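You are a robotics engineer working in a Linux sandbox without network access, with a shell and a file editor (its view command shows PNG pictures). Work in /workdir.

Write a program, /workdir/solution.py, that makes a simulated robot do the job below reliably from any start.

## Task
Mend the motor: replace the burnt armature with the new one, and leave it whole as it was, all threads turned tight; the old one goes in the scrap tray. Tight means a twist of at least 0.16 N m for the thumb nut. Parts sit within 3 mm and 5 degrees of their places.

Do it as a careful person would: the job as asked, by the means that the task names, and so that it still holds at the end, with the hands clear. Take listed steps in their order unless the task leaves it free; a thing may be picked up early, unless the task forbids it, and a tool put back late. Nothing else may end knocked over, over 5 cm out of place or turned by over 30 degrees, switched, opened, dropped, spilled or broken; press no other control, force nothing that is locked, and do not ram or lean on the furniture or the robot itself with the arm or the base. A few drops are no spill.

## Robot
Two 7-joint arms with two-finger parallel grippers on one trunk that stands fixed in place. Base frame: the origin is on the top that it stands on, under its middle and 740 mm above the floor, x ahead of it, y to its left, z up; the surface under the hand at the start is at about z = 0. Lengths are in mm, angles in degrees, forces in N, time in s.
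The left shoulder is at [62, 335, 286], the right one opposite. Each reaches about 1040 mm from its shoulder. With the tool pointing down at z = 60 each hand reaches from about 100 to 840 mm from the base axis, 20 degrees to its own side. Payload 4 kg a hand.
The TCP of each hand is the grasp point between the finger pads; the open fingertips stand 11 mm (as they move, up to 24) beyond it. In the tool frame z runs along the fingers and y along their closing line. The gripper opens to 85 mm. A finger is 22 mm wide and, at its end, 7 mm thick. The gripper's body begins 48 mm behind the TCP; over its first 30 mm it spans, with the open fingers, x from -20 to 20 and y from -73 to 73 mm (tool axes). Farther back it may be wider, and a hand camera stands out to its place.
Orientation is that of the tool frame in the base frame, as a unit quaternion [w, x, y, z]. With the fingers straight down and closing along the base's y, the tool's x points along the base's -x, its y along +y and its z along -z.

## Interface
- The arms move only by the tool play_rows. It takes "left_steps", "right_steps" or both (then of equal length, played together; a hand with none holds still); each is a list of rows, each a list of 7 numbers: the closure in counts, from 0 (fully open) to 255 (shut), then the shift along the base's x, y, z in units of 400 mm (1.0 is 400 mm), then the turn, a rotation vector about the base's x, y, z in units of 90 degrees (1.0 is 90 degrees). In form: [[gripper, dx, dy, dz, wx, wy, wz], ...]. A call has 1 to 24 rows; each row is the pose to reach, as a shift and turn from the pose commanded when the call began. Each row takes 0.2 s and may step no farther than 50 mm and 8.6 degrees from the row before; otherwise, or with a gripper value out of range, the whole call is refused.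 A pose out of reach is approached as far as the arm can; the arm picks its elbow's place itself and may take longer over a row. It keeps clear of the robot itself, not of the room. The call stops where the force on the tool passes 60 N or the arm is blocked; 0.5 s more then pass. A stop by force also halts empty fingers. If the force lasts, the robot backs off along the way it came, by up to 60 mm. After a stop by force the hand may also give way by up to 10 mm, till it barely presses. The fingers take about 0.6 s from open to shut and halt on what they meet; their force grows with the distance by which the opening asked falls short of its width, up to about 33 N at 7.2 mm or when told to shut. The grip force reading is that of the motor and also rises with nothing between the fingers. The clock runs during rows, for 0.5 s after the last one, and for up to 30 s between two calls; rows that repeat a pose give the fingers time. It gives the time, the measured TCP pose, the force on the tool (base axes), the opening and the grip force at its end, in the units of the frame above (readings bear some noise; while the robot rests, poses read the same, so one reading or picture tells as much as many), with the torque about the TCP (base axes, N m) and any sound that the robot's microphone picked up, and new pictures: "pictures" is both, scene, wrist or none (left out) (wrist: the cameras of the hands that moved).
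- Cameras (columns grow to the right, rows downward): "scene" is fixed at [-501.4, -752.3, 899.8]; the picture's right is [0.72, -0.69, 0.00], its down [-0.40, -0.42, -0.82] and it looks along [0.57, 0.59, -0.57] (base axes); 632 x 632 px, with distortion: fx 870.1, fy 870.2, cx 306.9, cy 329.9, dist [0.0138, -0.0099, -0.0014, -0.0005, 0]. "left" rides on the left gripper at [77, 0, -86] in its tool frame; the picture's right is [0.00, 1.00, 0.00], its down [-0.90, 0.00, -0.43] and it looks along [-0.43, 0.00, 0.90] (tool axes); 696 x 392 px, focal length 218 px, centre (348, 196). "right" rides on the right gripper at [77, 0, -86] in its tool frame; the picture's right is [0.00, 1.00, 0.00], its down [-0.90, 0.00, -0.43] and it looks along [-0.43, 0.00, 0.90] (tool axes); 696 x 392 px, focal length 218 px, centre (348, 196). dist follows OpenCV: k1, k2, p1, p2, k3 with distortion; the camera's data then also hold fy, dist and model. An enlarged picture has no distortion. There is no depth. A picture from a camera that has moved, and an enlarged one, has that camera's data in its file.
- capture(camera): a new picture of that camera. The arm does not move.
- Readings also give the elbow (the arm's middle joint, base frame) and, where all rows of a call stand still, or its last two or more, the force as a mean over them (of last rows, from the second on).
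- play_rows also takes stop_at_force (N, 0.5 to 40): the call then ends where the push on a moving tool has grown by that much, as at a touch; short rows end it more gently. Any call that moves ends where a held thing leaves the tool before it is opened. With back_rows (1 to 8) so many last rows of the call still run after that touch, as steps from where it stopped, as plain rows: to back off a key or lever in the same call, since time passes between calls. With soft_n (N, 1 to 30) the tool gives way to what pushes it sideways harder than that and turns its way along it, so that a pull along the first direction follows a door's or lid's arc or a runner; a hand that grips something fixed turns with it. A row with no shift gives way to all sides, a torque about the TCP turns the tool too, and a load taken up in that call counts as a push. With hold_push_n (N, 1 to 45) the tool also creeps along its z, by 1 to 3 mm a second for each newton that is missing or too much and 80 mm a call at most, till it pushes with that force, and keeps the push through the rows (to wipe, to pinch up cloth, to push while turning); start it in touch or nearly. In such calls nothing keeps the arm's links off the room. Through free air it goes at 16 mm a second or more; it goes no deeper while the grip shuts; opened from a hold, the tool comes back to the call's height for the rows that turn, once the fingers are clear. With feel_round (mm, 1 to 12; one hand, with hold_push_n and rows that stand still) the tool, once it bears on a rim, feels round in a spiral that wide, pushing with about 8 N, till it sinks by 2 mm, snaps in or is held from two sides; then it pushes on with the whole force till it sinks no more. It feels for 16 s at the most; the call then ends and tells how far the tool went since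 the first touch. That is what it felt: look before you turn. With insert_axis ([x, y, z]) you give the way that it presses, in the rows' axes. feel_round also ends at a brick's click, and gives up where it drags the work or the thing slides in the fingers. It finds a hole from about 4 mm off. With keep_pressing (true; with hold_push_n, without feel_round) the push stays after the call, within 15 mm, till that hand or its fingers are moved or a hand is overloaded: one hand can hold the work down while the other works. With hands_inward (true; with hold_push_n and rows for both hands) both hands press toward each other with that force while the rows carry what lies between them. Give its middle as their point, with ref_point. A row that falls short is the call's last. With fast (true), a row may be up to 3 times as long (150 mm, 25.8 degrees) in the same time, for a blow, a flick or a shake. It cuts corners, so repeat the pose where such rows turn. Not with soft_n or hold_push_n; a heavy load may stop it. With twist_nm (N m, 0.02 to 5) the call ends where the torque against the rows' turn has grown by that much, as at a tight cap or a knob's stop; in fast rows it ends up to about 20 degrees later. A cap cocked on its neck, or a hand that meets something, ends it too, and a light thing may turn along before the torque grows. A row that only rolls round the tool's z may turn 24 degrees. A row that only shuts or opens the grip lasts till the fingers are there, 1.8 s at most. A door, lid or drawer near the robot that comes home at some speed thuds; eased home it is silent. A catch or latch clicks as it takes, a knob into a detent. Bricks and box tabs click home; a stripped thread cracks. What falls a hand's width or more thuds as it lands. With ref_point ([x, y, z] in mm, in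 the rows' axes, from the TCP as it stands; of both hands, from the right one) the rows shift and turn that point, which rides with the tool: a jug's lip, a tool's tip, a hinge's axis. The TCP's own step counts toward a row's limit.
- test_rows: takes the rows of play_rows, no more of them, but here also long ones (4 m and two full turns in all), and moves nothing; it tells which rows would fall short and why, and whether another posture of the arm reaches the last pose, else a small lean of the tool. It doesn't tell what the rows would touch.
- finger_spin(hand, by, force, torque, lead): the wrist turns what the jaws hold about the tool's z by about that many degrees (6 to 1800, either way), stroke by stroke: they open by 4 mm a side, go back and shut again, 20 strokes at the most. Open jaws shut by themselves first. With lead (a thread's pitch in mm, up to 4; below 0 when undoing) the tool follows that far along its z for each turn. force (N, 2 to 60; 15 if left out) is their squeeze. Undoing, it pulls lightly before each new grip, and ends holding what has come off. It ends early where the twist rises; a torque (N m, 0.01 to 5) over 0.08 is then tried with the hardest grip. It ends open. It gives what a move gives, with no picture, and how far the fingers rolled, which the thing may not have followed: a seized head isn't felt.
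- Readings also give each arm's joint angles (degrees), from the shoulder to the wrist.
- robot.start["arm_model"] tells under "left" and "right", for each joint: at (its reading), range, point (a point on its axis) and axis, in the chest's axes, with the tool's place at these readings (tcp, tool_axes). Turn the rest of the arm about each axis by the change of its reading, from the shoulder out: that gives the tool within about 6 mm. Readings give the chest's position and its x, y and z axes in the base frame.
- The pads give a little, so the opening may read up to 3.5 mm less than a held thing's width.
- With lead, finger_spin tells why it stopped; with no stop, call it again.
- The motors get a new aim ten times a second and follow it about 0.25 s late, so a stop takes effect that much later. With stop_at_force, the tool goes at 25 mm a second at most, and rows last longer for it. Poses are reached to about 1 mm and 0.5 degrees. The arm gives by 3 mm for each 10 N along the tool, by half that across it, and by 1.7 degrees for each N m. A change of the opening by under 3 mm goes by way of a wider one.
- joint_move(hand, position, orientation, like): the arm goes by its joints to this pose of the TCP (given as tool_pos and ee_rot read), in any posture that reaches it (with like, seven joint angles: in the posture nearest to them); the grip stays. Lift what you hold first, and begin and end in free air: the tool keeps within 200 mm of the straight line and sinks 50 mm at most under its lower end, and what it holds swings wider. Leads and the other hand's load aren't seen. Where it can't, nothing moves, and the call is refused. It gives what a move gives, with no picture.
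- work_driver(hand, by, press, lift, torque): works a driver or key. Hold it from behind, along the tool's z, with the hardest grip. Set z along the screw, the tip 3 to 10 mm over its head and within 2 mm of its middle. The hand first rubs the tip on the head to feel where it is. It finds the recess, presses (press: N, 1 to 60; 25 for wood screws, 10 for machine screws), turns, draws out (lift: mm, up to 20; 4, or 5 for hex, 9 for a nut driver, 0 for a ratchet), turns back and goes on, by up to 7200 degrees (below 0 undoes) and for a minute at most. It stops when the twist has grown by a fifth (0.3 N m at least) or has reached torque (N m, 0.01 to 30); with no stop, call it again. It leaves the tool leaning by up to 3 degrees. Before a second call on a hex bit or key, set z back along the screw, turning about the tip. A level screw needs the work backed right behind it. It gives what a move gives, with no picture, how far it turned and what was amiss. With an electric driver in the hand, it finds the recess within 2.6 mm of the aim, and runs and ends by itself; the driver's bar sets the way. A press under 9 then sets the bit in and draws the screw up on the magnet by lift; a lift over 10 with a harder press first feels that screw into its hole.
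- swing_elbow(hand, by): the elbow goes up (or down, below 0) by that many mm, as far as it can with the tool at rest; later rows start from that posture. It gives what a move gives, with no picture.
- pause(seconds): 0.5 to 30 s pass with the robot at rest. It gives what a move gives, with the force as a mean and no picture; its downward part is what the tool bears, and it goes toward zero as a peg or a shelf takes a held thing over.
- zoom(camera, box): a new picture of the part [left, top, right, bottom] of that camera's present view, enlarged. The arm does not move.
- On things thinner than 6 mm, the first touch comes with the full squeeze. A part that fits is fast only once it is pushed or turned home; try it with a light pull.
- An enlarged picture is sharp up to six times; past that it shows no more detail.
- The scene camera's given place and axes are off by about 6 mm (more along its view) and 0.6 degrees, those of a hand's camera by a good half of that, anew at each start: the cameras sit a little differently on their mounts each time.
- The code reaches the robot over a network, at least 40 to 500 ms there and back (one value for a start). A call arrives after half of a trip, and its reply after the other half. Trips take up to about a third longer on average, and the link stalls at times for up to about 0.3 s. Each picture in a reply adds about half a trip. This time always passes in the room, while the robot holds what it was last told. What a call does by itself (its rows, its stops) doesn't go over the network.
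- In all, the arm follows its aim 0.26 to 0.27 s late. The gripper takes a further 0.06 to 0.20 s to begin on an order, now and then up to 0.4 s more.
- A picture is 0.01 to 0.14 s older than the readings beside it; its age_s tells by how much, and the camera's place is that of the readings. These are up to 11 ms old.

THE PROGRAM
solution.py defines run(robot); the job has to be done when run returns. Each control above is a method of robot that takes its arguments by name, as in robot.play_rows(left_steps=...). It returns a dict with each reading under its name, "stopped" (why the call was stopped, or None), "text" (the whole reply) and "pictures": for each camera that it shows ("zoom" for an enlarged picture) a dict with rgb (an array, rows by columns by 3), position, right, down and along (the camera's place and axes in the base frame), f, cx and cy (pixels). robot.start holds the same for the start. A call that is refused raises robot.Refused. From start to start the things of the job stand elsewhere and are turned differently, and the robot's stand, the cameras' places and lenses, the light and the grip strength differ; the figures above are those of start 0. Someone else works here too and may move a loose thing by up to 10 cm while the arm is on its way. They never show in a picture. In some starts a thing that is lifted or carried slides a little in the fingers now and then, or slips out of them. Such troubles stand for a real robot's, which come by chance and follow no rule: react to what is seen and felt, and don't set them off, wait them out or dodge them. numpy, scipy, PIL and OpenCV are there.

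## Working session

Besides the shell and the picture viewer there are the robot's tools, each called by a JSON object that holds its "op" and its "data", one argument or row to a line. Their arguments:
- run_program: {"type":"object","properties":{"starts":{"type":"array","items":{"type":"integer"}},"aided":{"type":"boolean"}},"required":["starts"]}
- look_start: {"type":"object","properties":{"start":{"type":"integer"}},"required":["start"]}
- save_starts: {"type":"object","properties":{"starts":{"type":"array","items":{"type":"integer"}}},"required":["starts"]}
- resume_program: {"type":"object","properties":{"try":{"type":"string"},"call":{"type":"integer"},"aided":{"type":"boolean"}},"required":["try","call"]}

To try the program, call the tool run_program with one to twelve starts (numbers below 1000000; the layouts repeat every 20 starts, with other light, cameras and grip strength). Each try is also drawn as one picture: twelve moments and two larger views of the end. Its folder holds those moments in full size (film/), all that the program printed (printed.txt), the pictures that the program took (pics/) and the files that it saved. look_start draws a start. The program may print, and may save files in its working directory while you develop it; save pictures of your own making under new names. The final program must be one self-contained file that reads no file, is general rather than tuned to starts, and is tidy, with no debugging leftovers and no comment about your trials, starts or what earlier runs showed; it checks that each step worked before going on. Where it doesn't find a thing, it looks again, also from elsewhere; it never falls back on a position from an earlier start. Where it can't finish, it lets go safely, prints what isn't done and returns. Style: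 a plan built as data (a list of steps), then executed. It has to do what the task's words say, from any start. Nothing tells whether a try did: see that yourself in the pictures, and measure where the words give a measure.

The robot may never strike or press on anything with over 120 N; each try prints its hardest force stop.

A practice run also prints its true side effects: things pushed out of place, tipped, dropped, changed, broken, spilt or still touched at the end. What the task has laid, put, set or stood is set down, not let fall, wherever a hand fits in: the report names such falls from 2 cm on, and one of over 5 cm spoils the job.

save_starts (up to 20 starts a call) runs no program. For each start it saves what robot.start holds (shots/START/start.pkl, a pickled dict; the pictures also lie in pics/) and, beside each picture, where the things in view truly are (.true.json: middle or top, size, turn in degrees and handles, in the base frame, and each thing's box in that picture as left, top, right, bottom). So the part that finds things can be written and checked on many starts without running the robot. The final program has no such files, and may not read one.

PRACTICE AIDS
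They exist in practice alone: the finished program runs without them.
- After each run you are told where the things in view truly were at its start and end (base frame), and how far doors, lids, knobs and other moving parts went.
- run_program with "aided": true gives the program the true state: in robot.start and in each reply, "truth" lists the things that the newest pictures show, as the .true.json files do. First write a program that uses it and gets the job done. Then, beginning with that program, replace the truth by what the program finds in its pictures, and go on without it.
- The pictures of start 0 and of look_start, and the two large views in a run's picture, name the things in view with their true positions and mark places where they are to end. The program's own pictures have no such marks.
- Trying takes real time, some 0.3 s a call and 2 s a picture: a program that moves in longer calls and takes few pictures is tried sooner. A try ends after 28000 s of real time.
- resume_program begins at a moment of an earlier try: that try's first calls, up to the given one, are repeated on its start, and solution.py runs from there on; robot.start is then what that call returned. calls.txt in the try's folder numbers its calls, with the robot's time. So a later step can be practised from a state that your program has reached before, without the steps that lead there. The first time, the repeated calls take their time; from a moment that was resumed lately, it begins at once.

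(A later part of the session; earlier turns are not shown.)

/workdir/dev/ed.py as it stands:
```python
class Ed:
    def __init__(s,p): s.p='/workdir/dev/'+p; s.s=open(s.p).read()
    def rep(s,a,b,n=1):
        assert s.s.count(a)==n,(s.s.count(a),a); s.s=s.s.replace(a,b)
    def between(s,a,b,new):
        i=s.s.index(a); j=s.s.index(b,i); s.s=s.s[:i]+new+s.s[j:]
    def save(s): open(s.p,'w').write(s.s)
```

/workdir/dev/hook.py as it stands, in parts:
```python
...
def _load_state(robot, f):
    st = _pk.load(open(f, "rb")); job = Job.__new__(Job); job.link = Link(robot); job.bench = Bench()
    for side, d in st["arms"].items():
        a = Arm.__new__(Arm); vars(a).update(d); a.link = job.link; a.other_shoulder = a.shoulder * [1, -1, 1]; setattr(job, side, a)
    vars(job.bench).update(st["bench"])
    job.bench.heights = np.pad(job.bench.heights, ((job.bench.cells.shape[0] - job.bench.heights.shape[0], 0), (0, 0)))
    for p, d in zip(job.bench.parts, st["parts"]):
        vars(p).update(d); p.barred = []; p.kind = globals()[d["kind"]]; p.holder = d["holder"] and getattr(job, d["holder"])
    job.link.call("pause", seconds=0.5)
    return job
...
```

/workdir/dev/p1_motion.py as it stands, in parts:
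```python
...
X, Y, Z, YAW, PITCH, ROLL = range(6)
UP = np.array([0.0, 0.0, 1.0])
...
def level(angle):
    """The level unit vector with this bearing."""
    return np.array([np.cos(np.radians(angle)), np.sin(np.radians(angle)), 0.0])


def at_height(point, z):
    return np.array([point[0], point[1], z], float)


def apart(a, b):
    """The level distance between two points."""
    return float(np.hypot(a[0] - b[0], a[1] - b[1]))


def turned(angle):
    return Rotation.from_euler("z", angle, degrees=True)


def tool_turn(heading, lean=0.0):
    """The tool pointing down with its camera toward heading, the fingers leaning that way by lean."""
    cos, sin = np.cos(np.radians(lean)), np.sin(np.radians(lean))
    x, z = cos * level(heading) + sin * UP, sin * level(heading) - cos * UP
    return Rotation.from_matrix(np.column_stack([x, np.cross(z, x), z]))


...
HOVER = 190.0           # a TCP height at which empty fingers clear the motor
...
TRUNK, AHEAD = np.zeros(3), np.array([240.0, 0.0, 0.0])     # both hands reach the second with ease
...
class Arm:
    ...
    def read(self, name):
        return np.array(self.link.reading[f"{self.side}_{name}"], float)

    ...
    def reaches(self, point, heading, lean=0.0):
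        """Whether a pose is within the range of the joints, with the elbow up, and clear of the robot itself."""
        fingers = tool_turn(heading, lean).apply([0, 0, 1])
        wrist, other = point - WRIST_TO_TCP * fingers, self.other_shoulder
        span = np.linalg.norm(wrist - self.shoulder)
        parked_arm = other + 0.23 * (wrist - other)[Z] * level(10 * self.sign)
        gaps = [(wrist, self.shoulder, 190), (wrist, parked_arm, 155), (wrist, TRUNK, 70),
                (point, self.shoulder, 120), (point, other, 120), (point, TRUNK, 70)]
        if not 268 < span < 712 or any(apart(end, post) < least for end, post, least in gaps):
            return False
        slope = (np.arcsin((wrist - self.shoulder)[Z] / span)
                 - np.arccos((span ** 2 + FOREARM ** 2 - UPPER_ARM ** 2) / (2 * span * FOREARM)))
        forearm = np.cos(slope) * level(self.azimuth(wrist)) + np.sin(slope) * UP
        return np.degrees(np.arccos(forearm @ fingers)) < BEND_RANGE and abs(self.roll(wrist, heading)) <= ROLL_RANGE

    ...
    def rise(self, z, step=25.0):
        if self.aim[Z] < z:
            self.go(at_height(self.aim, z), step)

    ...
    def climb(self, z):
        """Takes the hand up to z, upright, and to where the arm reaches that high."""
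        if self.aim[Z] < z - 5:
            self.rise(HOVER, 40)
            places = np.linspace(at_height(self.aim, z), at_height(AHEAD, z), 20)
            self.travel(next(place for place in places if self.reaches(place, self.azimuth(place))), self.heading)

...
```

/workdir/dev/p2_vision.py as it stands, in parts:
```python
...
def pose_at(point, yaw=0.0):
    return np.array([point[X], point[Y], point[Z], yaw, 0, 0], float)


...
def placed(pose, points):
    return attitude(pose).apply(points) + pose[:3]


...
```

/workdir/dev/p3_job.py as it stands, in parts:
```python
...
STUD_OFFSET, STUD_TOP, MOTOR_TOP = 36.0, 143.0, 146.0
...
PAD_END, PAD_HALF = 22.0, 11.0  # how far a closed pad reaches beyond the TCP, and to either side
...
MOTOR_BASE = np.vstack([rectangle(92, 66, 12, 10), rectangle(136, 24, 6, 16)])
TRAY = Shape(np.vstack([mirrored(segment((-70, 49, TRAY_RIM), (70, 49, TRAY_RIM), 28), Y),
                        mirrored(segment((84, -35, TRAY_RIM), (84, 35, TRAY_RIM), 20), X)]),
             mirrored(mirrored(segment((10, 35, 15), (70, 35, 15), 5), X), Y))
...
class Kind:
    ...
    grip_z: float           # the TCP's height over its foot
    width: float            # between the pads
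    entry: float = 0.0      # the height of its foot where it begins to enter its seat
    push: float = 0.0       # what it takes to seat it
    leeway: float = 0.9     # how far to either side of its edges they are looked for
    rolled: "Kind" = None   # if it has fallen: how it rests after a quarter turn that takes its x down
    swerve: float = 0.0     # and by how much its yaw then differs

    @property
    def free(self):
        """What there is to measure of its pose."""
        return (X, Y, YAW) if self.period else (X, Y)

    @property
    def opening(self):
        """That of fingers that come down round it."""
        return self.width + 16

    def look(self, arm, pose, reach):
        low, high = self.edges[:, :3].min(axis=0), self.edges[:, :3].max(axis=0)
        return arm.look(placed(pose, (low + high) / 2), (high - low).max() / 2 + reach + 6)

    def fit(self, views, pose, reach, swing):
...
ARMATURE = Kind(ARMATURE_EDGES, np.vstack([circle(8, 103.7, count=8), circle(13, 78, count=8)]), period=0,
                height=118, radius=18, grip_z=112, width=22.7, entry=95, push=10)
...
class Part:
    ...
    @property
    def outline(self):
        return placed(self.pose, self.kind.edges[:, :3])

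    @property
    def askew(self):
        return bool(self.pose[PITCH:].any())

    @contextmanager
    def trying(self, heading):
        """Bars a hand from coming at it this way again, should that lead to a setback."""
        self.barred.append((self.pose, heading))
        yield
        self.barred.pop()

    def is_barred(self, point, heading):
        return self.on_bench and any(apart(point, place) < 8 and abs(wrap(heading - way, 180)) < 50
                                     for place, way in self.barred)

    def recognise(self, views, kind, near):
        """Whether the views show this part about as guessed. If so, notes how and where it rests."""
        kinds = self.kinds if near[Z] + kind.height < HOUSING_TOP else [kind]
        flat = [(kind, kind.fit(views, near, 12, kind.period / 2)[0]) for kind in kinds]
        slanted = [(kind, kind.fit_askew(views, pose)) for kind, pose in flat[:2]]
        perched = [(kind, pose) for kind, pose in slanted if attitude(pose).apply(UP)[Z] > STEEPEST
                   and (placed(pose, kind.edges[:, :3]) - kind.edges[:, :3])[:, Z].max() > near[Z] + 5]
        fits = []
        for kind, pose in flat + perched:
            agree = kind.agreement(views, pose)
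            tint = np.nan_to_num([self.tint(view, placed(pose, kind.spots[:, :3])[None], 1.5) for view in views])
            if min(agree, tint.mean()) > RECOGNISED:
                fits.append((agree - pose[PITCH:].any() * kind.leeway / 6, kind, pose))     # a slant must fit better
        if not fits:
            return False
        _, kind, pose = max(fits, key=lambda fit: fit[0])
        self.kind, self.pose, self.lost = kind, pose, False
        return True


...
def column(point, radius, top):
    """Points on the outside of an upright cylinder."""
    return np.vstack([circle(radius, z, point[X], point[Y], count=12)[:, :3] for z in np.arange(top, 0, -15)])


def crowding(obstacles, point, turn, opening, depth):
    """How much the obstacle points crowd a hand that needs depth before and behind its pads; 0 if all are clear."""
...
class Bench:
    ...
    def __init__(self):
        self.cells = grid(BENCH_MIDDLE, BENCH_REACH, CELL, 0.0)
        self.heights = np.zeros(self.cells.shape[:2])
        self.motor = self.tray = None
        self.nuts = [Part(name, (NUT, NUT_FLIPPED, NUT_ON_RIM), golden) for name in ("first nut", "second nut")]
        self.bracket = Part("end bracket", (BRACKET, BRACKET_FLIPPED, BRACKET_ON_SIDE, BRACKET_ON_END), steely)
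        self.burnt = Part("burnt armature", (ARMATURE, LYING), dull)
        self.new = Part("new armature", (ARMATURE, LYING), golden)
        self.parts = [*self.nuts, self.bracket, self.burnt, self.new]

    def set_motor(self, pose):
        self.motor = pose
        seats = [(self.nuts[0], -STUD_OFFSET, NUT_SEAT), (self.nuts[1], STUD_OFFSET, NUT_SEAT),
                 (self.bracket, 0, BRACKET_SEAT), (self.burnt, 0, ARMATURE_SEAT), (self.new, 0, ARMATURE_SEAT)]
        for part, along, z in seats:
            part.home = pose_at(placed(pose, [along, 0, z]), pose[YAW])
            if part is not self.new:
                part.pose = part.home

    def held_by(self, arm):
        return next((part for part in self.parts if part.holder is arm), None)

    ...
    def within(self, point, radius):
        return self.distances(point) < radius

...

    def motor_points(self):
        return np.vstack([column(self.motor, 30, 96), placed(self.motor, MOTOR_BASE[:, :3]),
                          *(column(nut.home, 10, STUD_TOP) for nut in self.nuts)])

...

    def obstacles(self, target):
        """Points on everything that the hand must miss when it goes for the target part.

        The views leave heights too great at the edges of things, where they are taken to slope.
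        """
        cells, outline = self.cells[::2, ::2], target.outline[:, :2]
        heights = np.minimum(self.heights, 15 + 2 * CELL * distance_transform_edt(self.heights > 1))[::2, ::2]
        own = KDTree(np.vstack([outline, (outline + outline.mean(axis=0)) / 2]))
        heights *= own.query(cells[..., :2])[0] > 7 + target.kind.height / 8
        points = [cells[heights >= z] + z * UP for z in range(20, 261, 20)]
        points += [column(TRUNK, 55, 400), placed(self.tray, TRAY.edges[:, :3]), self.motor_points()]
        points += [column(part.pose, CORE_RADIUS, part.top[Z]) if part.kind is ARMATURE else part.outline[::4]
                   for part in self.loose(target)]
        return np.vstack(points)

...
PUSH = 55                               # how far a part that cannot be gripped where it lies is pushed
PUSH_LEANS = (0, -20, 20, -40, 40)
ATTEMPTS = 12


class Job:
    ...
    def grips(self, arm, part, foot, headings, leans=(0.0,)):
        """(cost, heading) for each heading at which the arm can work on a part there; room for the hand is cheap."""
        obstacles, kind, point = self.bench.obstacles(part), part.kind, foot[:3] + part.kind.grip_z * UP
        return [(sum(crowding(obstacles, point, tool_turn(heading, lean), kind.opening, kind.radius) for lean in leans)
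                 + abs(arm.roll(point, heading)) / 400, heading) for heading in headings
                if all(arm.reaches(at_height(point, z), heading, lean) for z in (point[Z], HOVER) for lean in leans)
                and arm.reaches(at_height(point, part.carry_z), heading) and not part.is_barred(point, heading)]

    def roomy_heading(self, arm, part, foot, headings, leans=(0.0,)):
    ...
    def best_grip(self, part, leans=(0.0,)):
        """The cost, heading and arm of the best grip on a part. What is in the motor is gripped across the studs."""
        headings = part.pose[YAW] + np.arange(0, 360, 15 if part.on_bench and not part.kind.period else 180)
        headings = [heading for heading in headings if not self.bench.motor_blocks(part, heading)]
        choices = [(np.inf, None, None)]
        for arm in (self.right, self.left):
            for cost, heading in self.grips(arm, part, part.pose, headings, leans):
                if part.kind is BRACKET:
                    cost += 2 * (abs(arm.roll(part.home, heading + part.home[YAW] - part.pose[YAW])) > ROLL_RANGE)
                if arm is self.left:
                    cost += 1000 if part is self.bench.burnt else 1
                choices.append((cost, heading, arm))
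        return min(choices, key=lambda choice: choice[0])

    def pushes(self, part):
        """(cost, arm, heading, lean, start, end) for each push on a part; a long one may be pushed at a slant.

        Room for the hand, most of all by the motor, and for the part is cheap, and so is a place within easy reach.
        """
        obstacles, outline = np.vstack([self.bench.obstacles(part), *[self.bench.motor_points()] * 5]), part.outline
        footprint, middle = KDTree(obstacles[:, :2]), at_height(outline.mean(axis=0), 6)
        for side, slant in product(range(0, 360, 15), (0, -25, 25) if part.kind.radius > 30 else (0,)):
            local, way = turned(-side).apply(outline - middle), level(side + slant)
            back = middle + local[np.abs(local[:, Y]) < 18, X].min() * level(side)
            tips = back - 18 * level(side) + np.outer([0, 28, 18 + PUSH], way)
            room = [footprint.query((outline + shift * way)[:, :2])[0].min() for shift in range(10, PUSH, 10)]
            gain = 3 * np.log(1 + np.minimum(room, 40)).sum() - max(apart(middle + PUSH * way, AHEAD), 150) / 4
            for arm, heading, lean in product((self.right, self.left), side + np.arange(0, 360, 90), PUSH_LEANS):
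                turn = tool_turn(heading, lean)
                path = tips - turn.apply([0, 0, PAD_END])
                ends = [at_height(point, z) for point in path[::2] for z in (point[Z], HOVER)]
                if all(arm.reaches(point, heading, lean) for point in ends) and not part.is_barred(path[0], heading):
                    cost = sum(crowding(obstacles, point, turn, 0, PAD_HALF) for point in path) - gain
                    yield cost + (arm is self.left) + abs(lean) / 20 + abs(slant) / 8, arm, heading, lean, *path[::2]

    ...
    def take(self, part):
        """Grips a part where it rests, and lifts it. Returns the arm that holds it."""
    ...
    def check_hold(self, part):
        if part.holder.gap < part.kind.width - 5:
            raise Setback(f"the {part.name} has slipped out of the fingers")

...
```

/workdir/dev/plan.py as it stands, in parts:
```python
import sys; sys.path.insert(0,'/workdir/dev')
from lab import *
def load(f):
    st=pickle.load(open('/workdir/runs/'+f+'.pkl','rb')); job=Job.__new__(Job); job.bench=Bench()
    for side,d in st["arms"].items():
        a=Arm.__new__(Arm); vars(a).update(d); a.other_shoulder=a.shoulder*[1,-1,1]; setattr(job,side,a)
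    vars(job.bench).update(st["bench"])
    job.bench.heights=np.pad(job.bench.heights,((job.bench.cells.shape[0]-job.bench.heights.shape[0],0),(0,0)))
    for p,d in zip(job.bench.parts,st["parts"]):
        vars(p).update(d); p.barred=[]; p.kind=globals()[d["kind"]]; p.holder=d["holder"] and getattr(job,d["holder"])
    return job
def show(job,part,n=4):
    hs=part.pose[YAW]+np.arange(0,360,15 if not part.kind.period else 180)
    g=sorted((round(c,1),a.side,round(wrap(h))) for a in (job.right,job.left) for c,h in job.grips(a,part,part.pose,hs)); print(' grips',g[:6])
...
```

```bash
cd /workdir && for s in 135 141 143 138; do echo "=== $s"; grep -nE "STEP|found|push |!! (seat|lay_aside|scrap|tighten)" runs/058_start$s/log.txt | cut -c1-170 | sed -n '4,60p' | grep -vE "unscrew|tighten|hands away"; done
```

```text
=== 135
44:  34   82.9 #### STEP find the new armature
71:  46  118.8    found new armature ARMATURE [306.5, -122.6, 0.0, 0.0, 0.0, 0.0]
110:  77  239.1 #### STEP lay the first nut aside
166: 117  374.2 #### STEP lay the second nut aside
183: 125  394.0 #### STEP lay the end bracket aside
221: 145  423.5 #### STEP look at the new armature again
232: 150  431.7    found new armature ARMATURE [306.8, -122.7, 0.0, 0.0, 0.0, 0.0]
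233: 150  431.7 #### STEP look over the bench
244: 158  449.1 #### STEP put the burnt armature in the tray
302: 187  497.4    found burnt armature LYING [354.9, 31.9, 4.0, 89.8, 0.0, 0.0]
303: 187  497.4 #### STEP put the new armature in
345: 208  531.5 #### STEP put the end bracket on
365: 215  544.2 !! seat Setback('the end bracket is not where it was')
418: 233  605.1    found end bracket BRACKET [187.5, 227.5, 0.0, 51.7, 0.0, 0.0]
424: 233  605.1    push -9.1 right 450 20 [187.5, 279.0, 26.7] [187.5, 206.0, 26.7]
433: 240  630.2 !! seat Setback('the end bracket had to be pushed clear first')
485: 258  688.9    found end bracket BRACKET [200.9, 188.7, 0.0, 31.9, 0.0, 0.0]
532: 284  726.2 #### STEP set the first nut on its stud
624: 346  880.9 #### STEP set the second nut on its stud
=== 141
45:  35   81.9 #### STEP find the new armature
73:  47  118.9    found new armature ARMATURE [227.0, -288.1, 0.0, 0.0, 0.0, 0.0]
104:  71  222.5 #### STEP lay the first nut aside
153: 105  345.7 #### STEP lay the second nut aside
170: 113  362.9 #### STEP lay the end bracket aside
211: 136  392.7 #### STEP look at the new armature again
223: 141  400.0    found new armature ARMATURE [226.6, -288.1, 0.0, 0.0, 0.0, 0.0]
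224: 141  400.0 #### STEP look over the bench
235: 149  413.7 #### STEP put the burnt armature in the tray
292: 178  464.3    found burnt armature LYING [212.3, 69.6, 4.0, 192.4, 0.0, 0.0]
293: 178  464.3 #### STEP put the new armature in
299: 178  464.3    push 24.4 right 300 -40 [208.3, -315.0, 22.9] [271.5, -278.5, 22.9]
309: 186  493.3 !! seat Setback('the new armature had to be pushed clear first')
352: 204  548.0    found new armature LYING [338.9, -286.4, 0.0, -114.7, 0.0, 0.0]
462: 259  649.0    found new armature ARMATURE [350.1, -24.7, 0.0, 271.5, 0.0, 0.0]
504: 281  683.4 #### STEP put the end bracket on
548: 304  714.9 #### STEP set the first nut on its stud
642: 368  870.7 #### STEP set the second nut on its stud
=== 143
45:  35   87.2 #### STEP find the new armature
73:  47  124.4    found new armature ARMATURE [114.8, -123.4, 0.0, 0.0, 0.0, 0.0]
109:  75  245.1 #### STEP lay the first nut aside
160: 110  378.8 #### STEP lay the second nut aside
176: 117  394.4 #### STEP lay the end bracket aside
209: 134  415.0 !! lay_aside Setback('what the right hand held has slipped out')
258: 153  476.5    found end bracket BRACKET_FLIPPED [234.4, -22.1, 0.0, 37.3, 0.0, 0.0]
260: 153  476.5 #### STEP look at the new armature again
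271: 157  484.1    found new armature ARMATURE [114.9, -123.8, 0.0, 0.0, 0.0, 0.0]
272: 157  484.1 #### STEP look over the bench
283: 165  499.5 #### STEP put the burnt armature in the tray
343: 196  556.5    found burnt armature LYING [226.0, 174.3, 4.0, 187.7, 0.0, 0.0]
344: 196  556.5 #### STEP put the new armature in
392: 223  606.5 #### STEP put the end bracket on
400: 223  606.5    push 30.2 right 330 -20 [274.2, 31.7, 26.7] [267.8, -41.0, 26.7]
411: 231  640.1 !! seat Setback('the end bracket had to be pushed clear first')
464: 249  700.9    found end bracket BRACKET_FLIPPED [210.6, -48.3, 0.0, -18.4, 0.0, 0.0]
472: 249  700.9    push 52.8 right 330 -40 [281.1, -88.9, 22.9] [239.2, -29.1, 22.9]
482: 256  732.6 !! seat Setback('the end bracket had to be pushed clear first')
536: 274  793.5    found end bracket BRACKET_FLIPPED [175.2, -45.8, 0.0, 8.9, 0.0, 0.0]
544: 274  793.5    push 44.1 left 270 -20 [108.1, -53.4, 26.7] [181.1, -53.4, 26.7]
556: 283  828.8 !! seat Setback('the end bracket had to be pushed clear first')
610: 303  895.8    found end bracket BRACKET_FLIPPED [240.7, -44.2, 0.0, 6.6, 0.0, 0.0]
618: 303  895.8    push 21.5 right 360 -20 [315.2, -44.2, 26.7] [249.0, -75.0, 26.7]
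627: 309  924.5 !! seat Setback('the end bracket had to be pushed clear first')
681: 327  984.2    found end bracket BRACKET_FLIPPED [189.4, -42.2, 0.0, -25.4, 0.0, 0.0]
689: 327  984.2    push 52.4 left 270 -20 [255.5, -49.7, 26.7] [182.5, -49.7, 26.7]
700: 335 1018.1 !! seat Setback('the end bracket had to be pushed clear first')
754: 355 1085.0    found end bracket BRACKET_FLIPPED [151.9, -34.8, 0.0, -76.6, 0.0, 0.0]
762: 355 1085.0    push 22.4 left 255 -20 [190.3, -52.8, 26.7] [118.4, -65.5, 26.7]
773: 363 1118.4 !! seat Setback('the end bracket had to be pushed clear first')
829: 383 1186.0    found end bracket BRACKET_FLIPPED [119.3, -28.2, 0.0, -142.9, 0.0, 0.0]
864: 399 1213.9 !! seat Setback('what the right hand held has slipped out')
919: 419 1281.2    found end bracket BRACKET [157.0, -70.1, 0.0, -127.1, 0.0, 0.0]
942: 428 1305.6 !! seat Setback('the hand met something at the end bracket')
952: 430 1311.7    push 3.6 left 270 0 [204.0, -70.5, 28.0] [131.0, -70.5, 28.0]
960: 436 1335.7 !! seat Setback('the end bracket had to be pushed clear first')
1014: 456 1403.9    found end bracket BRACKET [108.2, -63.7, 0.0, -112.5, 0.0, 0.0]
1058: 479 1445.7 #### STEP set the first nut on its stud
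1080: 487 1465.5 !! seat Setback('the first nut is not where it was')
1126: 505 1513.8    found first nut NUT [345.5, -152.1, 0.0, 182.3, 0.0, 0.0]
1213: 562 1668.0 #### STEP set the second nut on its stud
=== 138
44:  34   79.5 #### STEP find the new armature
72:  46  114.5    found new armature ARMATURE [290.5, -124.7, 0.0, 0.0, 0.0, 0.0]
107:  74  221.2 #### STEP lay the first nut aside
115:  75  224.2 !! lay_aside Setback('the first nut has slipped out of the fingers')
158:  94  267.7    found first nut NUT_FLIPPED [241.7, -119.2, 0.0, 0.0, 0.0, 0.0]
199: 126  386.1 #### STEP lay the second nut aside
219: 135  401.1 #### STEP lay the end bracket aside
255: 153  426.8 #### STEP look at the new armature again
266: 158  433.5    found new armature ARMATURE [290.4, -124.9, 0.0, 0.0, 0.0, 0.0]
267: 158  433.5 #### STEP look over the bench
278: 166  449.1 #### STEP put the burnt armature in the tray
337: 197  500.5    found burnt armature LYING [210.4, 67.2, 4.0, 186.7, 0.0, 0.0]
338: 197  500.5 #### STEP put the new armature in
383: 221  537.4 #### STEP put the end bracket on
427: 244  571.0 #### STEP set the first nut on its stud
435: 244  571.0    push 13.4 right 330 -20 [233.3, -148.8, 26.7] [269.8, -85.5, 26.7]
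444: 250  596.0 !! seat Setback('the first nut had to be pushed clear first')
491: 268  641.3    found first nut NUT_FLIPPED [270.1, -63.9, 0.0, 0.0, 0.0, 0.0]
600: 320  755.1    found first nut NUT_ON_RIM [342.0, -376.9, 0.0, -71.7, 0.0, 0.0]
637: 339  798.9    found first nut NUT [342.2, -370.8, 0.0, -72.2, 0.0, 0.0]
725: 398  947.4 #### STEP set the second nut on its stud
```

```bash
cd /workdir; cat dev/t_probe.py; cat runs/050_*/printed.txt | cut -c1-200 | head -60; ls runs | grep -E "start(1|21|41|61|81|101|121)$"
```

```text
def run(robot):
    job = Job(robot); job.left.park(); job.right.park()
    arm = job.right
    arm.travel(np.array([260., 0, 340]), 60.)
    import re
    def probe(name, centre, ang, z, heading, lean, r0):
        pts = [at_height(np.array(centre) + r * level(ang), z) for r in np.linspace(r0, r0 - 200, 21)]
        turn = tool_turn(heading, lean)
        pts = [at_height(pts[0], max(z, 190))] + pts
        sw = (turn * arm.aim_turn.inv()).as_rotvec(degrees=True)
        rows = [[0, *((p - arm.aim) / 400).tolist(), *(sw / 90).tolist()] for p in pts]
        t = robot.test_rows(right_steps=rows)["text"]
        m = re.search(r"row (\d+): ([^;]*)", t)
        print(name, "ang", ang, "z", z, "h", heading, "lean", lean, "->", (r0 - 10 * (int(m.group(1)) - 2), m.group(2)[-22:]) if m else t[:60].replace("\n", " "))
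    for ang in (-90, -45, -20):
        for z in (30, 190, 280):
            for h in (0, 90, 160):
                probe("other", (60, 330, 0), ang, z, h, 0, 280)
    for ang in (-20, 20, 50):
        for z in (30, 300):
            for h in (0, 90, 170):
                probe("trunk", (0, 0, 0), ang, z, h, 0, 220)
other ang -90 z 30 h 0 lean 0 -> (280, " meet the robot's body")
other ang -90 z 30 h 90 lean 0 -> (280, " meet the robot's body")
other ang -90 z 30 h 160 lean 0 -> (280, " meet the robot's body")
other ang -90 z 190 h 0 lean 0 -> (130, 'uld meet the other arm')
other ang -90 z 190 h 90 lean 0 -> (160, 'uld meet the other arm')
other ang -90 z 190 h 160 lean 0 -> (130, 'uld meet the other arm')
other ang -90 z 280 h 0 lean 0 -> (130, 'uld meet the other arm')
other ang -90 z 280 h 90 lean 0 -> (90, 'uld meet the other arm')
other ang -90 z 280 h 160 lean 0 -> (130, 'uld meet the other arm')
other ang -45 z 30 h 0 lean 0 -> (100, 'uld meet the other arm')
other ang -45 z 30 h 90 lean 0 -> (130, " meet the robot's body")
other ang -45 z 30 h 160 lean 0 -> (130, " meet the robot's body")
other ang -45 z 190 h 0 lean 0 -> (100, 'uld meet the other arm')
other ang -45 z 190 h 90 lean 0 -> (110, 'uld meet the other arm')
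other ang -45 z 190 h 160 lean 0 -> (150, 'uld meet the other arm')
other ang -45 z 280 h 0 lean 0 -> (90, 'uld meet the other arm')
other ang -45 z 280 h 90 lean 0 -> (120, 'uld meet the other arm')
other ang -45 z 280 h 160 lean 0 -> (110, 'uld meet the other arm')
other ang -20 z 30 h 0 lean 0 -> (100, 'uld meet the other arm')
other ang -20 z 30 h 90 lean 0 -> (120, " meet the robot's body")
other ang -20 z 30 h 160 lean 0 -> (150, " meet the robot's body")
other ang -20 z 190 h 0 lean 0 -> (130, 'uld meet the other arm')
other ang -20 z 190 h 90 lean 0 -> (130, 'uld meet the other arm')
other ang -20 z 190 h 160 lean 0 -> (150, 'uld meet the other arm')
other ang -20 z 280 h 0 lean 0 -> (110, 'uld meet the other arm')
other ang -20 z 280 h 90 lean 0 -> (130, 'uld meet the other arm')
other ang -20 z 280 h 160 lean 0 -> (140, 'uld meet the other arm')
trunk ang -20 z 30 h 0 lean 0 -> (60, " meet the robot's body")
trunk ang -20 z 30 h 90 lean 0 -> (100, " meet the robot's body")
trunk ang -20 z 30 h 170 lean 0 -> (100, " meet the robot's body")
trunk ang -20 z 300 h 0 lean 0 -> every row is in reach
trunk ang -20 z 300 h 90 lean 0 -> (30, " meet the robot's body")
trunk ang -20 z 300 h 170 lean 0 -> (30, " meet the robot's body")
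trunk ang 20 z 30 h 0 lean 0 -> (60, " meet the robot's body")
trunk ang 20 z 30 h 90 lean 0 -> (100, " meet the robot's body")
trunk ang 20 z 30 h 170 lean 0 -> (80, " meet the robot's body")
trunk ang 20 z 300 h 0 lean 0 -> every row is in reach
trunk ang 20 z 300 h 90 lean 0 -> (30, " meet the robot's body")
trunk ang 20 z 300 h 170 lean 0 -> (30, " meet the robot's body")
trunk ang 50 z 30 h 0 lean 0 -> (90, " meet the robot's body")
trunk ang 50 z 30 h 90 lean 0 -> (80, " meet the robot's body")
trunk ang 50 z 30 h 170 lean 0 -> (90, " meet the robot's body")
trunk ang 50 z 300 h 0 lean 0 -> every row is in reach
trunk ang 50 z 300 h 90 lean 0 -> (30, " meet the robot's body")
trunk ang 50 z 300 h 170 lean 0 -> every row is in reach
002_start1
003_start1
004_start1
005_start1
006_start1
007_start1
008_start1
009_start1
010_start1
011_start1
012_start1
013_start1
014_start21
017_start41
018_start1
024_start61
036_start81
041_start101
042_start101
048_start121
```

```bash
cd /workdir && python3 - <<'E'
import glob
from PIL import Image, ImageDraw
fs=[]
for s in (133,136):
    fs+=sorted(glob.glob(f'runs/058_start{s}/pics/*zoom.png'))[-4:]
W=Image.new('RGB',(4*300,2*300))
for k,f in enumerate(fs):
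    im=Image.open(f).convert('RGB').resize((300,300)); ImageDraw.Draw(im).text((3,3),f[5:],fill=(255,255,0)); W.paste(im,(k%4*300,k//4*300))
W.save('pics/nuts_058.png')
E
```

```text
(no output)
```

View /workdir/pics/nuts_058.png

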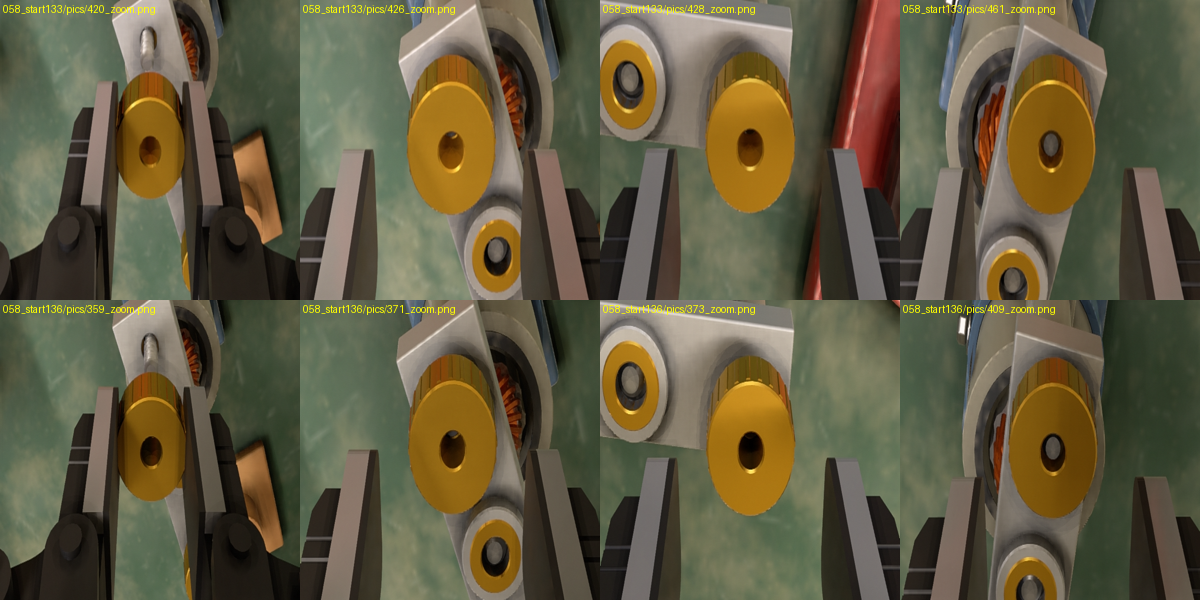

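```bash
cd /workdir && for r in 024_start61 036_start81 048_start121; do echo "== $r"; awk '/STEP put the new armature in/{f=1} /STEP put the end bracket on/{f=0} f' runs/$r/log.txt | grep -E "play|joint" | head -16 | sed -E 's/ F \[[^]]*\]//; s/ T \[[^]]*\]//' | cut -c1-190; done
```

```text
== 024_start61
== 036_start81
 219  555.3     play_ r 3  [210.0, 67.5, 381.4] gap 34.9 0.0 J [37.0, 22.0, -50.0, 74.0, 16.0, 92.0, -15.0]  
 220  558.5     joint r 0  [463.7, -402.2, 380.0] gap 34.9 0.1 J [-10.0, 13.0, 0.0, 78.0, -0.0, 89.0, 0.0]  
== 048_start121
 223  607.4     play_ r 3  [210.5, 66.6, 379.1] gap 84.8 0.0 J [35.0, 22.0, -53.0, 74.0, 18.0, 92.0, 13.0]  
 224  610.8     joint r 0  [463.8, -401.3, 380.4] gap 85.5 0.0 J [-12.0, 13.0, -2.0, 78.0, 0.0, 89.0, -0.0]  
 225  616.4     play_ l 24  [385.2, -164.8, 229.6] gap 38.9 0.0 J [49.0, 44.0, -17.0, 58.0, 12.0, 80.0, -7.0]  
 226  619.0     play_ l 9  [227.4, -288.2, 189.9] gap 38.9 0.1 J [68.0, 53.0, -19.0, 46.0, 15.0, 82.0, -7.0]  
 228  620.4     play_ l 1  [226.8, -288.9, 190.2] gap 38.9 0.1 J [68.0, 53.0, -19.0, 46.0, 15.0, 82.0, -7.0]  
 229  623.2     play_ l 10 {'stop_at_force': 6.0} [227.2, -287.5, 150.2] gap 38.9 0.1 J [68.0, 54.0, -19.0, 51.0, 16.0, 76.0, -8.0]  
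 231  626.4     play_ l 10 {'stop_at_force': 6.0} [226.9, -288.1, 112.4] gap 38.9 0.0 J [68.0, 56.0, -18.0, 54.0, 16.0, 72.0, -8.0]  
 233  628.3     play_ l 1  [226.8, -288.1, 112.5] gap 26.8 0.2 J [68.0, 56.0, -18.0, 54.0, 16.0, 72.0, -8.0]  
 234  629.5     play_ l 1  [226.8, -288.1, 112.5] gap 22.8 34.0 J [68.0, 56.0, -18.0, 54.0, 16.0, 72.0, -8.0]  
 235  631.6     play_ l 7  [226.3, -288.4, 273.6] gap 22.8 34.0 J [70.0, 52.0, -18.0, 32.0, 14.0, 97.0, -5.0]  
 236  634.0     play_ l 8  [200.0, -60.2, 273.7] gap 22.8 33.7 J [49.0, 19.0, -28.0, 93.0, 9.0, 71.0, 11.0]  
 238  635.5     play_ l 1  [199.9, -60.3, 273.5] gap 22.8 33.5 J [49.0, 19.0, -28.0, 93.0, 9.0, 71.0, 11.0]  
 239  639.5     play_ l 16 {'stop_at_force': 4.0} [200.8, -59.0, 211.0] gap 22.8 33.3 J [50.0, 22.0, -27.0, 100.0, 12.0, 60.0, 9.0]  
 240  640.5     play_ l 1  [200.8, -59.2, 211.1] gap 22.8 34.1 J [50.0, 22.0, -27.0, 100.0, 12.0, 60.0, 9.0]  
 241  641.5     play_ l 1  [199.8, -60.0, 211.2] gap 22.8 34.2 J [50.0, 22.0, -27.0, 100.0, 12.0, 60.0, 9.0]  
 242  642.5     play_ l 1  [199.9, -60.0, 211.1] gap 22.8 34.0 J [50.0, 22.0, -27.0, 100.0, 12.0, 60.0, 9.0]  
```

```bash
cd /workdir && cat dev/lab.py | head -50; python3 - <<'E'
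import json,glob,pickle
import numpy as np
seen={}
for f in glob.glob('/workdir/shots/*/pics/*.true.json'):
    s=int(f.split('/')[3])%20
    for t in json.load(open(f)) if isinstance(json.load(open(f)),list) else json.load(open(f)).get('things',[]):
        if t['name'] in('new armature','end bracket') and 'centre' in t: seen.setdefault(s,{})[t['name']]=[round(v) for v in t['centre'][:2]]
for s in sorted(seen): print(s,seen[s])
E
```

```text
import json,glob,pickle,sys,os
import numpy as np
from PIL import Image, ImageDraw
src=''.join(open('/workdir/dev/'+f).read() for f in ('p1_motion.py','p2_vision.py','p3_job.py') if os.path.exists('/workdir/dev/'+f))
exec(compile(src,'/workdir/solution.py','exec'),globals())
NOMINAL=np.r_[77,0,-86,Rotation.from_matrix(np.array([[0,1,0],[-0.9026,0,-0.4305],[-0.4305,0,0.9026]]).T).as_rotvec(degrees=True)]
class FakeArm:
    def __init__(s,side='right'): s.side=side; s.mount=NOMINAL.copy()
def mkview(f,arm,pos=None,quat=None):
    p=loadpic(f)
    if pos is None:
        arm.turn=Rotation.from_matrix(np.array([p[k] for k in('right','down','along')]).T)*Rotation.from_rotvec(NOMINAL[3:],degrees=True).inv()
        arm.pos=np.array(p['position'])-arm.turn.apply(NOMINAL[:3])
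    else: arm.pos,arm.turn=np.array(pos),Rotation.from_quat(quat)
    return View(p,arm)
def loadpic(f):
    j=json.load(open(f[:-4]+'.json')); j['rgb']=np.array(Image.open(f).convert('RGB')); return j
def draw(view,items,scale=1):
    im=Image.fromarray(np.clip(view.rgb,0,255).astype(np.uint8)); im=im.resize((int(im.width*scale),int(im.height*scale)),Image.LANCZOS); d=ImageDraw.Draw(im)
    for pose,edges in items:
        for u,v in (view.project(placed(pose,edges[:,:3]))+0.5)*scale: d.ellipse([u-1.2,v-1.2,u+.7,v+.7],fill=(255,0,255))
    return im
def sheet(ims,out,cols=2):
    w=max(i.width for i in ims);h=max(i.height for i in ims); W=Image.new('RGB',(w*cols,h*((len(ims)+cols-1)//cols)))
    for k,i in enumerate(ims): W.paste(i,(k%cols*w,k//cols*h))
    W.save(out)
def runviews(d):
    rec=pickle.load(open(d+'/views.pkl','rb')); fs=sorted(glob.glob(d+'/pics/*_zoom.png')); out=[]
    for (n,side,pos,q,mount),f in zip(rec,fs):
        A=FakeArm(side); A.mount=mount; v=mkview(f,A,pos,q); v.n=n; v.file=f; out.append(v)
    return out
np.set_printoptions(precision=2,suppress=True,linewidth=170)
def truth(s):
    out={}
    for f in sorted(glob.glob(f'/workdir/shots/{s%20}/pics/*.true.json')):
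        j=json.load(open(f))
        for t in (j if isinstance(j,list) else j.get('things',j)): out.setdefault(t['name'],t)
    return out
def scatter(sets,xl,yl,title,S=220):
    im=Image.new('RGB',(S,S),'white'); d=ImageDraw.Draw(im)
    fx=lambda x:(x-xl[0])/(xl[1]-xl[0])*S; fy=lambda y:S-(y-yl[0])/(yl[1]-yl[0])*S
    for g in np.arange(-2,2,.2): d.line([fx(g),0,fx(g),S],fill=(0,0,0) if abs(g)<1e-6 else (215,215,215)); d.line([0,fy(g),S,fy(g)],fill=(0,0,0) if abs(g)<1e-6 else (215,215,215))
    for x,y,c in sets:
        for a,b in zip(x,y):
            if np.isfinite(a+b): d.point((fx(a),fy(b)),fill=c)
    d.text((2,2),title,fill=(0,0,255)); d.rectangle([0,0,S-1,S-1],outline=(0,0,0)); return im
0 {'new armature': [124, -171], 'end bracket': [200, -60]}
1 {'new armature': [227, -288], 'end bracket': [200, -60]}
2 {'new armature': [190, -197], 'end bracket': [200, 40]}
3 {'new armature': [115, -124], 'end bracket': [200, 40]}
4 {'new armature': [110, -174], 'end bracket': [200, 40]}
5 {'new armature': [191, -181], 'end bracket': [200, 40]}
6 {'new armature': [237, -160], 'end bracket': [200, 90]}
7 {'new armature': [296, -142], 'end bracket': [200, 40]}
8 {'new armature': [136, -11], 'end bracket': [200, -10]}
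9 {'new armature': [272, -138], 'end bracket': [200, -60]}
10 {'new armature': [264, -124], 'end bracket': [200, -60]}
11 {'new armature': [142, -79], 'end bracket': [200, -60]}
12 {'new armature': [265, -119], 'end bracket': [200, -60]}
13 {'new armature': [131, -37], 'end bracket': [200, -60]}
14 {'new armature': [294, 8], 'end bracket': [200, -10]}
15 {'new armature': [307, -123], 'end bracket': [200, 40]}
16 {'new armature': [102, -130], 'end bracket': [200, -60]}
17 {'new armature': [121, -12], 'end bracket': [200, 40]}
18 {'new armature': [291, -125], 'end bracket': [200, -60]}
19 {'new armature': [141, -110], 'end bracket': [200, 40]}
```

```bash
cd /workdir && python3 - <<'E'
import sys; sys.path.insert(0,'dev')
from ed import Ed
e=Ed('p1_motion.py')
e.rep('''        gaps = [(wrist, self.shoulder, 190), (wrist, parked_arm, 155), (wrist, TRUNK, 70),
                (point, self.shoulder, 120), (point, other, 120), (point, TRUNK, 70)]
''','''        gaps = [(wrist, self.shoulder, 190), (wrist, other, 145), (wrist, parked_arm, 100), (wrist, TRUNK, 70),
                (point, self.shoulder, 120), (point, other, 135), (point, TRUNK, 70),
                (point + 90 * level(heading), other, 85)]
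''')
e.save()
E
cat > /tmp/cover.py <<'E'
import sys; sys.path.insert(0,'/workdir/dev')
from plan import *
job=load('058_start141/state_178'); b=job.bench; p=b.new
print(job.right.shoulder, job.best_grip(p))
show(job,p,0)
print('reach of a standing armature (R right, L left, B both)')
ys=range(-400,161,20)
print('     '+''.join('%5d'%y for y in ys[::2]))
for x in range(420,39,-20):
    row=''
    for y in ys:
        ok=[any(all(a.reaches(np.array([x,y,z],float),h) for z in (112,190,274)) for h in range(0,360,15)) for a in (job.right,job.left)]
        row+=' .RLB'[1+ok[0]+2*ok[1]]+' '
    print('%4d '%x,row)
E
python3 /tmp/cover.py
```

```text
[  60.1 -330.   285.8] (np.float64(1.0001906468306827), np.float64(285.0), <lab.Arm object at 0x7fda0e8f4ec0>)
 grips [(np.float64(0.0), 'left', -90), (np.float64(0.0), 'left', -75), (np.float64(0.0), 'left', -60), (np.float64(0.1), 'left', -120), (np.float64(0.1), 'left', -105), (np.float64(0.1), 'left', -45)]
  t 0.6
reach of a standing armature (R right, L left, B both)
      -400 -360 -320 -280 -240 -200 -160 -120  -80  -40    0   40   80  120  160
 420  R R R R R R R R R R B B B B B B B B B B B B B B B B B B B 
 400  R R R R R R R R R B B B B B B B B B B B B B B B B B B B B 
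 380  R R R R R R R R R B B B B B B B B B B B B B B B B B B B B 
 360  R R R R R R R R B B B B B B B B B B B B B B B B B B B B B 
 340  R R R R R R R R B B B B B B B B B B B B B B B B B B B B B 
 320  R R R R R R R B B B B B B B B B B B B B B B B B B B B B B 
 300  R R R R R R R B B B B B B B B B B B B B B B B B B B B B B 
 280  . . . . . . . L B B B B B B B B B B B B B B B B B B B B B 
 260  . . . . . . L L L L B B B B B B B B B B B B B B B B B B B 
 240  . . . . . . L L L L L B B B B B B B B B B B B B B B B B B 
 220  . . . . . . L L L L L L B B B B B B B B B B B B B B B B B 
 200  . . . . . . . L L L L L L B B B B B B B B B B B B B B B R 
 180  . . . . . . . . L L L L L L B B B B B B B B B B B B B R R 
 160  . . . . . . . . . L L L L L B B B B B B B B B B B B B R R 
 140  . . . . . . . . . . L L L L L B B B B B B B B B B B R R R 
 120  . . . . . . . . . . . L L L L B B B B B B B B B B B R R R 
 100  . . . . . . . . . . . L L L L B B B B B B B B B B B R R R 
  80  . . . . . . . . . . . L L L L L B B B B B B B B B R R R R 
  60  . . . . . . . . . . . L L L L L B B B . . . B B B R R R R 
  40  . . . . . . . . . . . L L L L L B B . . . . . B B R R R R 
```

```bash
cd /workdir && python3 - <<'E'
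import sys; sys.path.insert(0,'dev')
from ed import Ed
e=Ed('p3_job.py')
e.rep('''                and arm.reaches(at_height(point, part.carry_z), heading) and not part.is_barred(point, heading)]
''','''                and arm.reaches(at_height(point, HOVER), heading) and not part.is_barred(point, heading)]
''')
e.rep('''            return False
        arm.rise(part.carry_z)
        self.check_hold(part)
''','''            return False
        arm.rise(HOVER)
        arm.climb(part.carry_z)
        self.check_hold(part)
''')
e.save()
E
cat > /tmp/p143.py <<'E'
import sys; sys.path.insert(0,'/workdir/dev')
from plan import *
job=load('058_start143/state_223'); b=job.bench; p=b.bracket
b.heights[b.within(np.array([115,-124.]),45)]=0
for pose in ([234.4,-22.1,37.3],[210.6,-48.3,-18.4],[175.2,-45.8,8.9],[240.7,-44.2,6.6],[189.4,-42.2,-25.4],[151.9,-34.8,-76.6]):
    p.pose=pose_at([pose[0],pose[1],0],pose[2]); print(pose); show(job,p,3)
E
python3 /tmp/p143.py | sed 's/np.float64//g'; grep -n "found end bracket BRACKET_FLIPPED" -B8 runs/058_start143/log.txt | grep view | head
```

```text
[234.4, -22.1, 37.3]
 grips [((150.5), 'right', 37), ((150.7), 'left', -143), ((150.7), 'left', 37)]
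  push 30.1 right -45 -20 [287.  20.  27.] way -110
  push 30.2 right -30 -20 [274.  32.  27.] way -95
  push 30.5 right 135 40 [292.  15.  23.] way -110
  t 4.6
[210.6, -48.3, -18.4]
 grips [((144.2), 'left', -18), ((144.3), 'right', -18), ((144.4), 'left', 162), ((144.4), 'right', 162)]
  push 53.8 left -90 -20 [278. -56.  27.] way 180
  push 55.3 left -180 40 [292. -48.  23.] way -155
  push 61.8 left -165 40 [286. -28.  23.] way -140
  t 4.5
[175.2, -45.8, 8.9]
 grips [((119.4), 'right', 9), ((119.5), 'left', -171), ((119.5), 'left', 9), ((119.6), 'right', -171)]
  push 52.8 left -90 -20 [108. -53.  27.] way 0
  push 57.2 left -135 -20 [125. -96.  27.] way 45
  push 58.7 left -105 -20 [109. -36.  27.] way -15
  t 3.8
[240.7, -44.2, 6.6]
 grips [((104.2), 'right', 7), ((104.3), 'left', 7), ((104.4), 'left', -173), ((104.4), 'right', -173)]
  push 21.5 right 0 -20 [315. -44.  27.] way -155
  push 22.4 right -15 -20 [312. -63.  27.] way -170
  push 22.4 right 165 20 [312. -63.  27.] way -170
  t 4.5
[189.4, -42.2, -25.4]
 grips [((152.2), 'left', -25), ((152.3), 'right', -25), ((152.3), 'right', 155), ((152.4), 'left', 155)]
  push 49.4 left -90 -20 [255. -50.  27.] way 180
  push 64.3 left -105 -20 [252. -67.  27.] way 165
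  push 70.7 left -105 -20 [123. -32.  27.] way -15
  t 3.8
[151.9, -34.8, -76.6]
 grips [((100.1), 'left', -77), ((102.1), 'right', 103)]
  push 33.4 left -90 -20 [187. -42.  27.] way 180
  push 36.5 left -90 -20 [ 152. -110.   27.] way 115
  push 41.8 left -105 -20 [190. -53.  27.] way -170
  t 3.1
251- 153  476.5     view 31
457- 249  700.9     view 56
602- 303  895.8     view 70
673- 327  984.2     view 77
747- 355 1085.0     view 84
821- 383 1186.0     view 91
```

```bash
cd /workdir && python3 - <<'E'
import sys; sys.path.insert(0,'dev')
from ed import Ed
e=Ed('p3_job.py')
e.between('    def motor_points(self):','    def obstacles(self, target):','''    def motor_crowding(self, kind, foot, heading):
        """How much the motor is in the way of a hand that takes a part there."""
        return crowding(self.motor_points, foot[:3] + kind.grip_z * UP, tool_turn(heading), kind.opening, PAD_HALF)

''')
e.rep('''        self.motor = self.tray = None
''','''        self.motor = self.motor_points = self.tray = None
''')
e.rep('''            if part is not self.new:
                part.pose = part.home
''','''            if part is not self.new:
                part.pose = part.home
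        self.motor_points = np.vstack([column(pose, 30, 96), placed(pose, MOTOR_BASE[:, :3]),
                                       *(column(nut.home, 10, STUD_TOP) for nut in self.nuts)])
''')
e.rep('placed(self.tray, TRAY.edges[:, :3]), self.motor_points()]','placed(self.tray, TRAY.edges[:, :3]), self.motor_points]')
e.rep('''    @contextmanager
    def trying''','''    @property
    def headings(self):
        """Those of a hand that can take it. What is in the motor is gripped across the studs."""
        return self.pose[YAW] + np.arange(0, 360, 15 if self.on_bench and not self.kind.period else 180)

    @contextmanager
    def trying''')
e.between('        """The cost, heading and arm of the best grip','        choices = [(np.inf, None, None)]','''        """The cost, heading and arm of the best grip on a part."""
        headings = part.headings
        if part.on_bench and part.kind is not ARMATURE:
            headings = [way for way in headings if self.bench.motor_crowding(part.kind, part.pose, way) < BLOCKED]
''')
e.between('        Room for the hand, most of all by the motor','            for arm, heading, lean in product((self.right','''        Room for the hand, most of all by the motor, and for the part is cheap; so is a place where it is easy to take.
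        """
        bench, outline = self.bench, part.outline
        obstacles = np.vstack([bench.obstacles(part), *[bench.motor_points] * 5])
        footprint, middle = KDTree(obstacles[:, :2]), at_height(outline.mean(axis=0), 6)
        for side, slant in product(range(0, 360, 15), (0, -25, 25) if part.kind.radius > 30 else (0,)):
            local, way = turned(-side).apply(outline - middle), level(side + slant)
            back, goal = middle + local[np.abs(local[:, Y]) < 18, X].min() * level(side), part.pose[:3] + PUSH * way
            tips = back - 18 * level(side) + np.outer([0, 28, 18 + PUSH], way)
            room = [footprint.query((outline + shift * way)[:, :2])[0].min() for shift in range(10, PUSH, 10)]
            gain = (3 * np.log(1 + np.minimum(room, 40)).sum() - max(apart(goal, AHEAD), 150) / 4
                    - min(bench.motor_crowding(part.kind, goal, heading) for heading in part.headings) / 2)
''')
e.rep('''ATTEMPTS = 12
''','''BLOCKED = 15                            # the crowding by the motor at which a hand runs into it
ATTEMPTS = 12
''')
e.save()
E
cat >> dev/plan.py <<'E'
_load=load
def load(f):
    job=_load(f); b=job.bench; poses=[p.pose for p in b.parts]; b.set_motor(b.motor)
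    for p,q in zip(b.parts,poses): p.pose=q
    return job
E
python3 - <<'E'
s=open('/workdir/dev/hook.py').read()
s=s.replace('''    vars(job.bench).update(st["bench"])
''','''    vars(job.bench).update(st["bench"]); job.bench.set_motor(job.bench.motor)
''')
open('/workdir/dev/hook.py','w').write(s)
E
python3 /tmp/p143.py | sed 's/np.float64//g'; awk 'length>120' dev/p?_[mvj]*.py; cat dev/t_res.py
```

```text
[234.4, -22.1, 37.3]
 grips [((150.5), 'right', 37), ((150.7), 'left', -143), ((150.7), 'left', 37)]
  push 40.8 right 165 40 [264.  34.  23.] way -80
  push 42.9 right -30 -20 [274.  32.  27.] way -95
  push 43.9 left -30 -20 [274.  32.  27.] way -95
  t 3.8
[210.6, -48.3, -18.4]
 grips [((144.2), 'left', -18), ((144.3), 'right', -18), ((144.4), 'left', 162), ((144.4), 'right', 162)]
  push 62.7 left -165 40 [286. -28.  23.] way -140
  push 64.3 left -105 -20 [144. -38.  27.] way -15
  push 64.7 left -180 40 [292. -48.  23.] way -155
  t 3.5
[175.2, -45.8, 8.9]
 grips [((119.4), 'right', 9), ((119.5), 'left', -171), ((119.5), 'left', 9), ((119.6), 'right', -171)]
  push 60.2 left -75 -20 [242. -36.  27.] way -165
  push 60.5 left -90 -20 [242. -53.  27.] way 180
  push 80.3 left -105 -20 [109. -36.  27.] way -40
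  t 3.0
[240.7, -44.2, 6.6]
 grips [((104.2), 'right', 7), ((104.3), 'left', 7), ((104.4), 'left', -173), ((104.4), 'right', -173)]
  push 32.1 right 135 40 [292. -12.  23.] way -110
  push 32.1 right -45 -40 [292. -12.  23.] way -110
  push 32.6 left -150 40 [310.  -4.  23.] way -125
  t 3.9
[189.4, -42.2, -25.4]
 grips [((152.2), 'left', -25), ((152.3), 'right', -25), ((152.3), 'right', 155), ((152.4), 'left', 155)]
  push 71.2 left -105 -20 [123. -32.  27.] way -15
  push 72.9 left -90 -20 [123. -50.  27.] way 0
  push 73.1 left -90 -20 [255. -50.  27.] way 180
  t 3.3
[151.9, -34.8, -76.6]
 grips [((100.1), 'left', -77), ((102.1), 'right', 103)]
  push 33.5 left -90 -20 [187. -42.  27.] way 180
  push 41.8 left -105 -20 [190. -53.  27.] way -170
  push 43.9 left -90 -20 [187. -42.  27.] way -155
  t 2.8

_CASES = {  # time: state, lost parts, first step, step to stop at
 553.1: ("036_start75/state_193", ["new"], "put the new armature in", "put the end bracket on"),
 732.3: ("043_start110/state_273", ["new"], "put the new armature in", "put the end bracket on"),
 904.2: ("043_start115/state_391", [], "put the end bracket on", "set the first nut on its stud"),
 693.6: ("049_start117/state_255", [], "put the end bracket on", "set the first nut on its stud"),
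 778.3: ("049_start119/state_288", ["bracket"], "put the end bracket on", "set the first nut on its stud"),
 712.1: ("049_start123/state_247", ["new"], "put the new armature in", "put the end bracket on"),
 1104.8: ("055_start131/state_481", [], "set the first nut on its stud", "tighten the first nut"),
 1496.8: ("055_start127/state_563", ["first"], "set the first nut on its stud", "tighten the first nut"),
 557.9: ("043_start113/state_183", ["new"], "put the new armature in", "put the end bracket on"),
}
def run(robot):
    t = robot.start["time"]; _RES = _CASES[min(_CASES, key=lambda k: abs(k - t))]
    job = _load_state(robot, "/workdir/runs/%s.pkl" % _RES[0]); b = job.bench
    for a in (job.left, job.right): a.aim, a.aim_turn, a.opening = a.pos, a.turn, a.gap
    for p in b.parts:
        if any(n in p.name for n in _RES[1]): p.lost = True
    b.heights[b.within(b.motor, 62)] = 1
    plan = job.plan(); names = [p[0] for p in plan]
    carry_out(robot, "recover", job.recover, job.back_off)
    for name, step, *arguments in plan[names.index(_RES[2]):names.index(_RES[3])]:
        print(name, carry_out(robot, name, partial(step, *arguments), job.recover))
```

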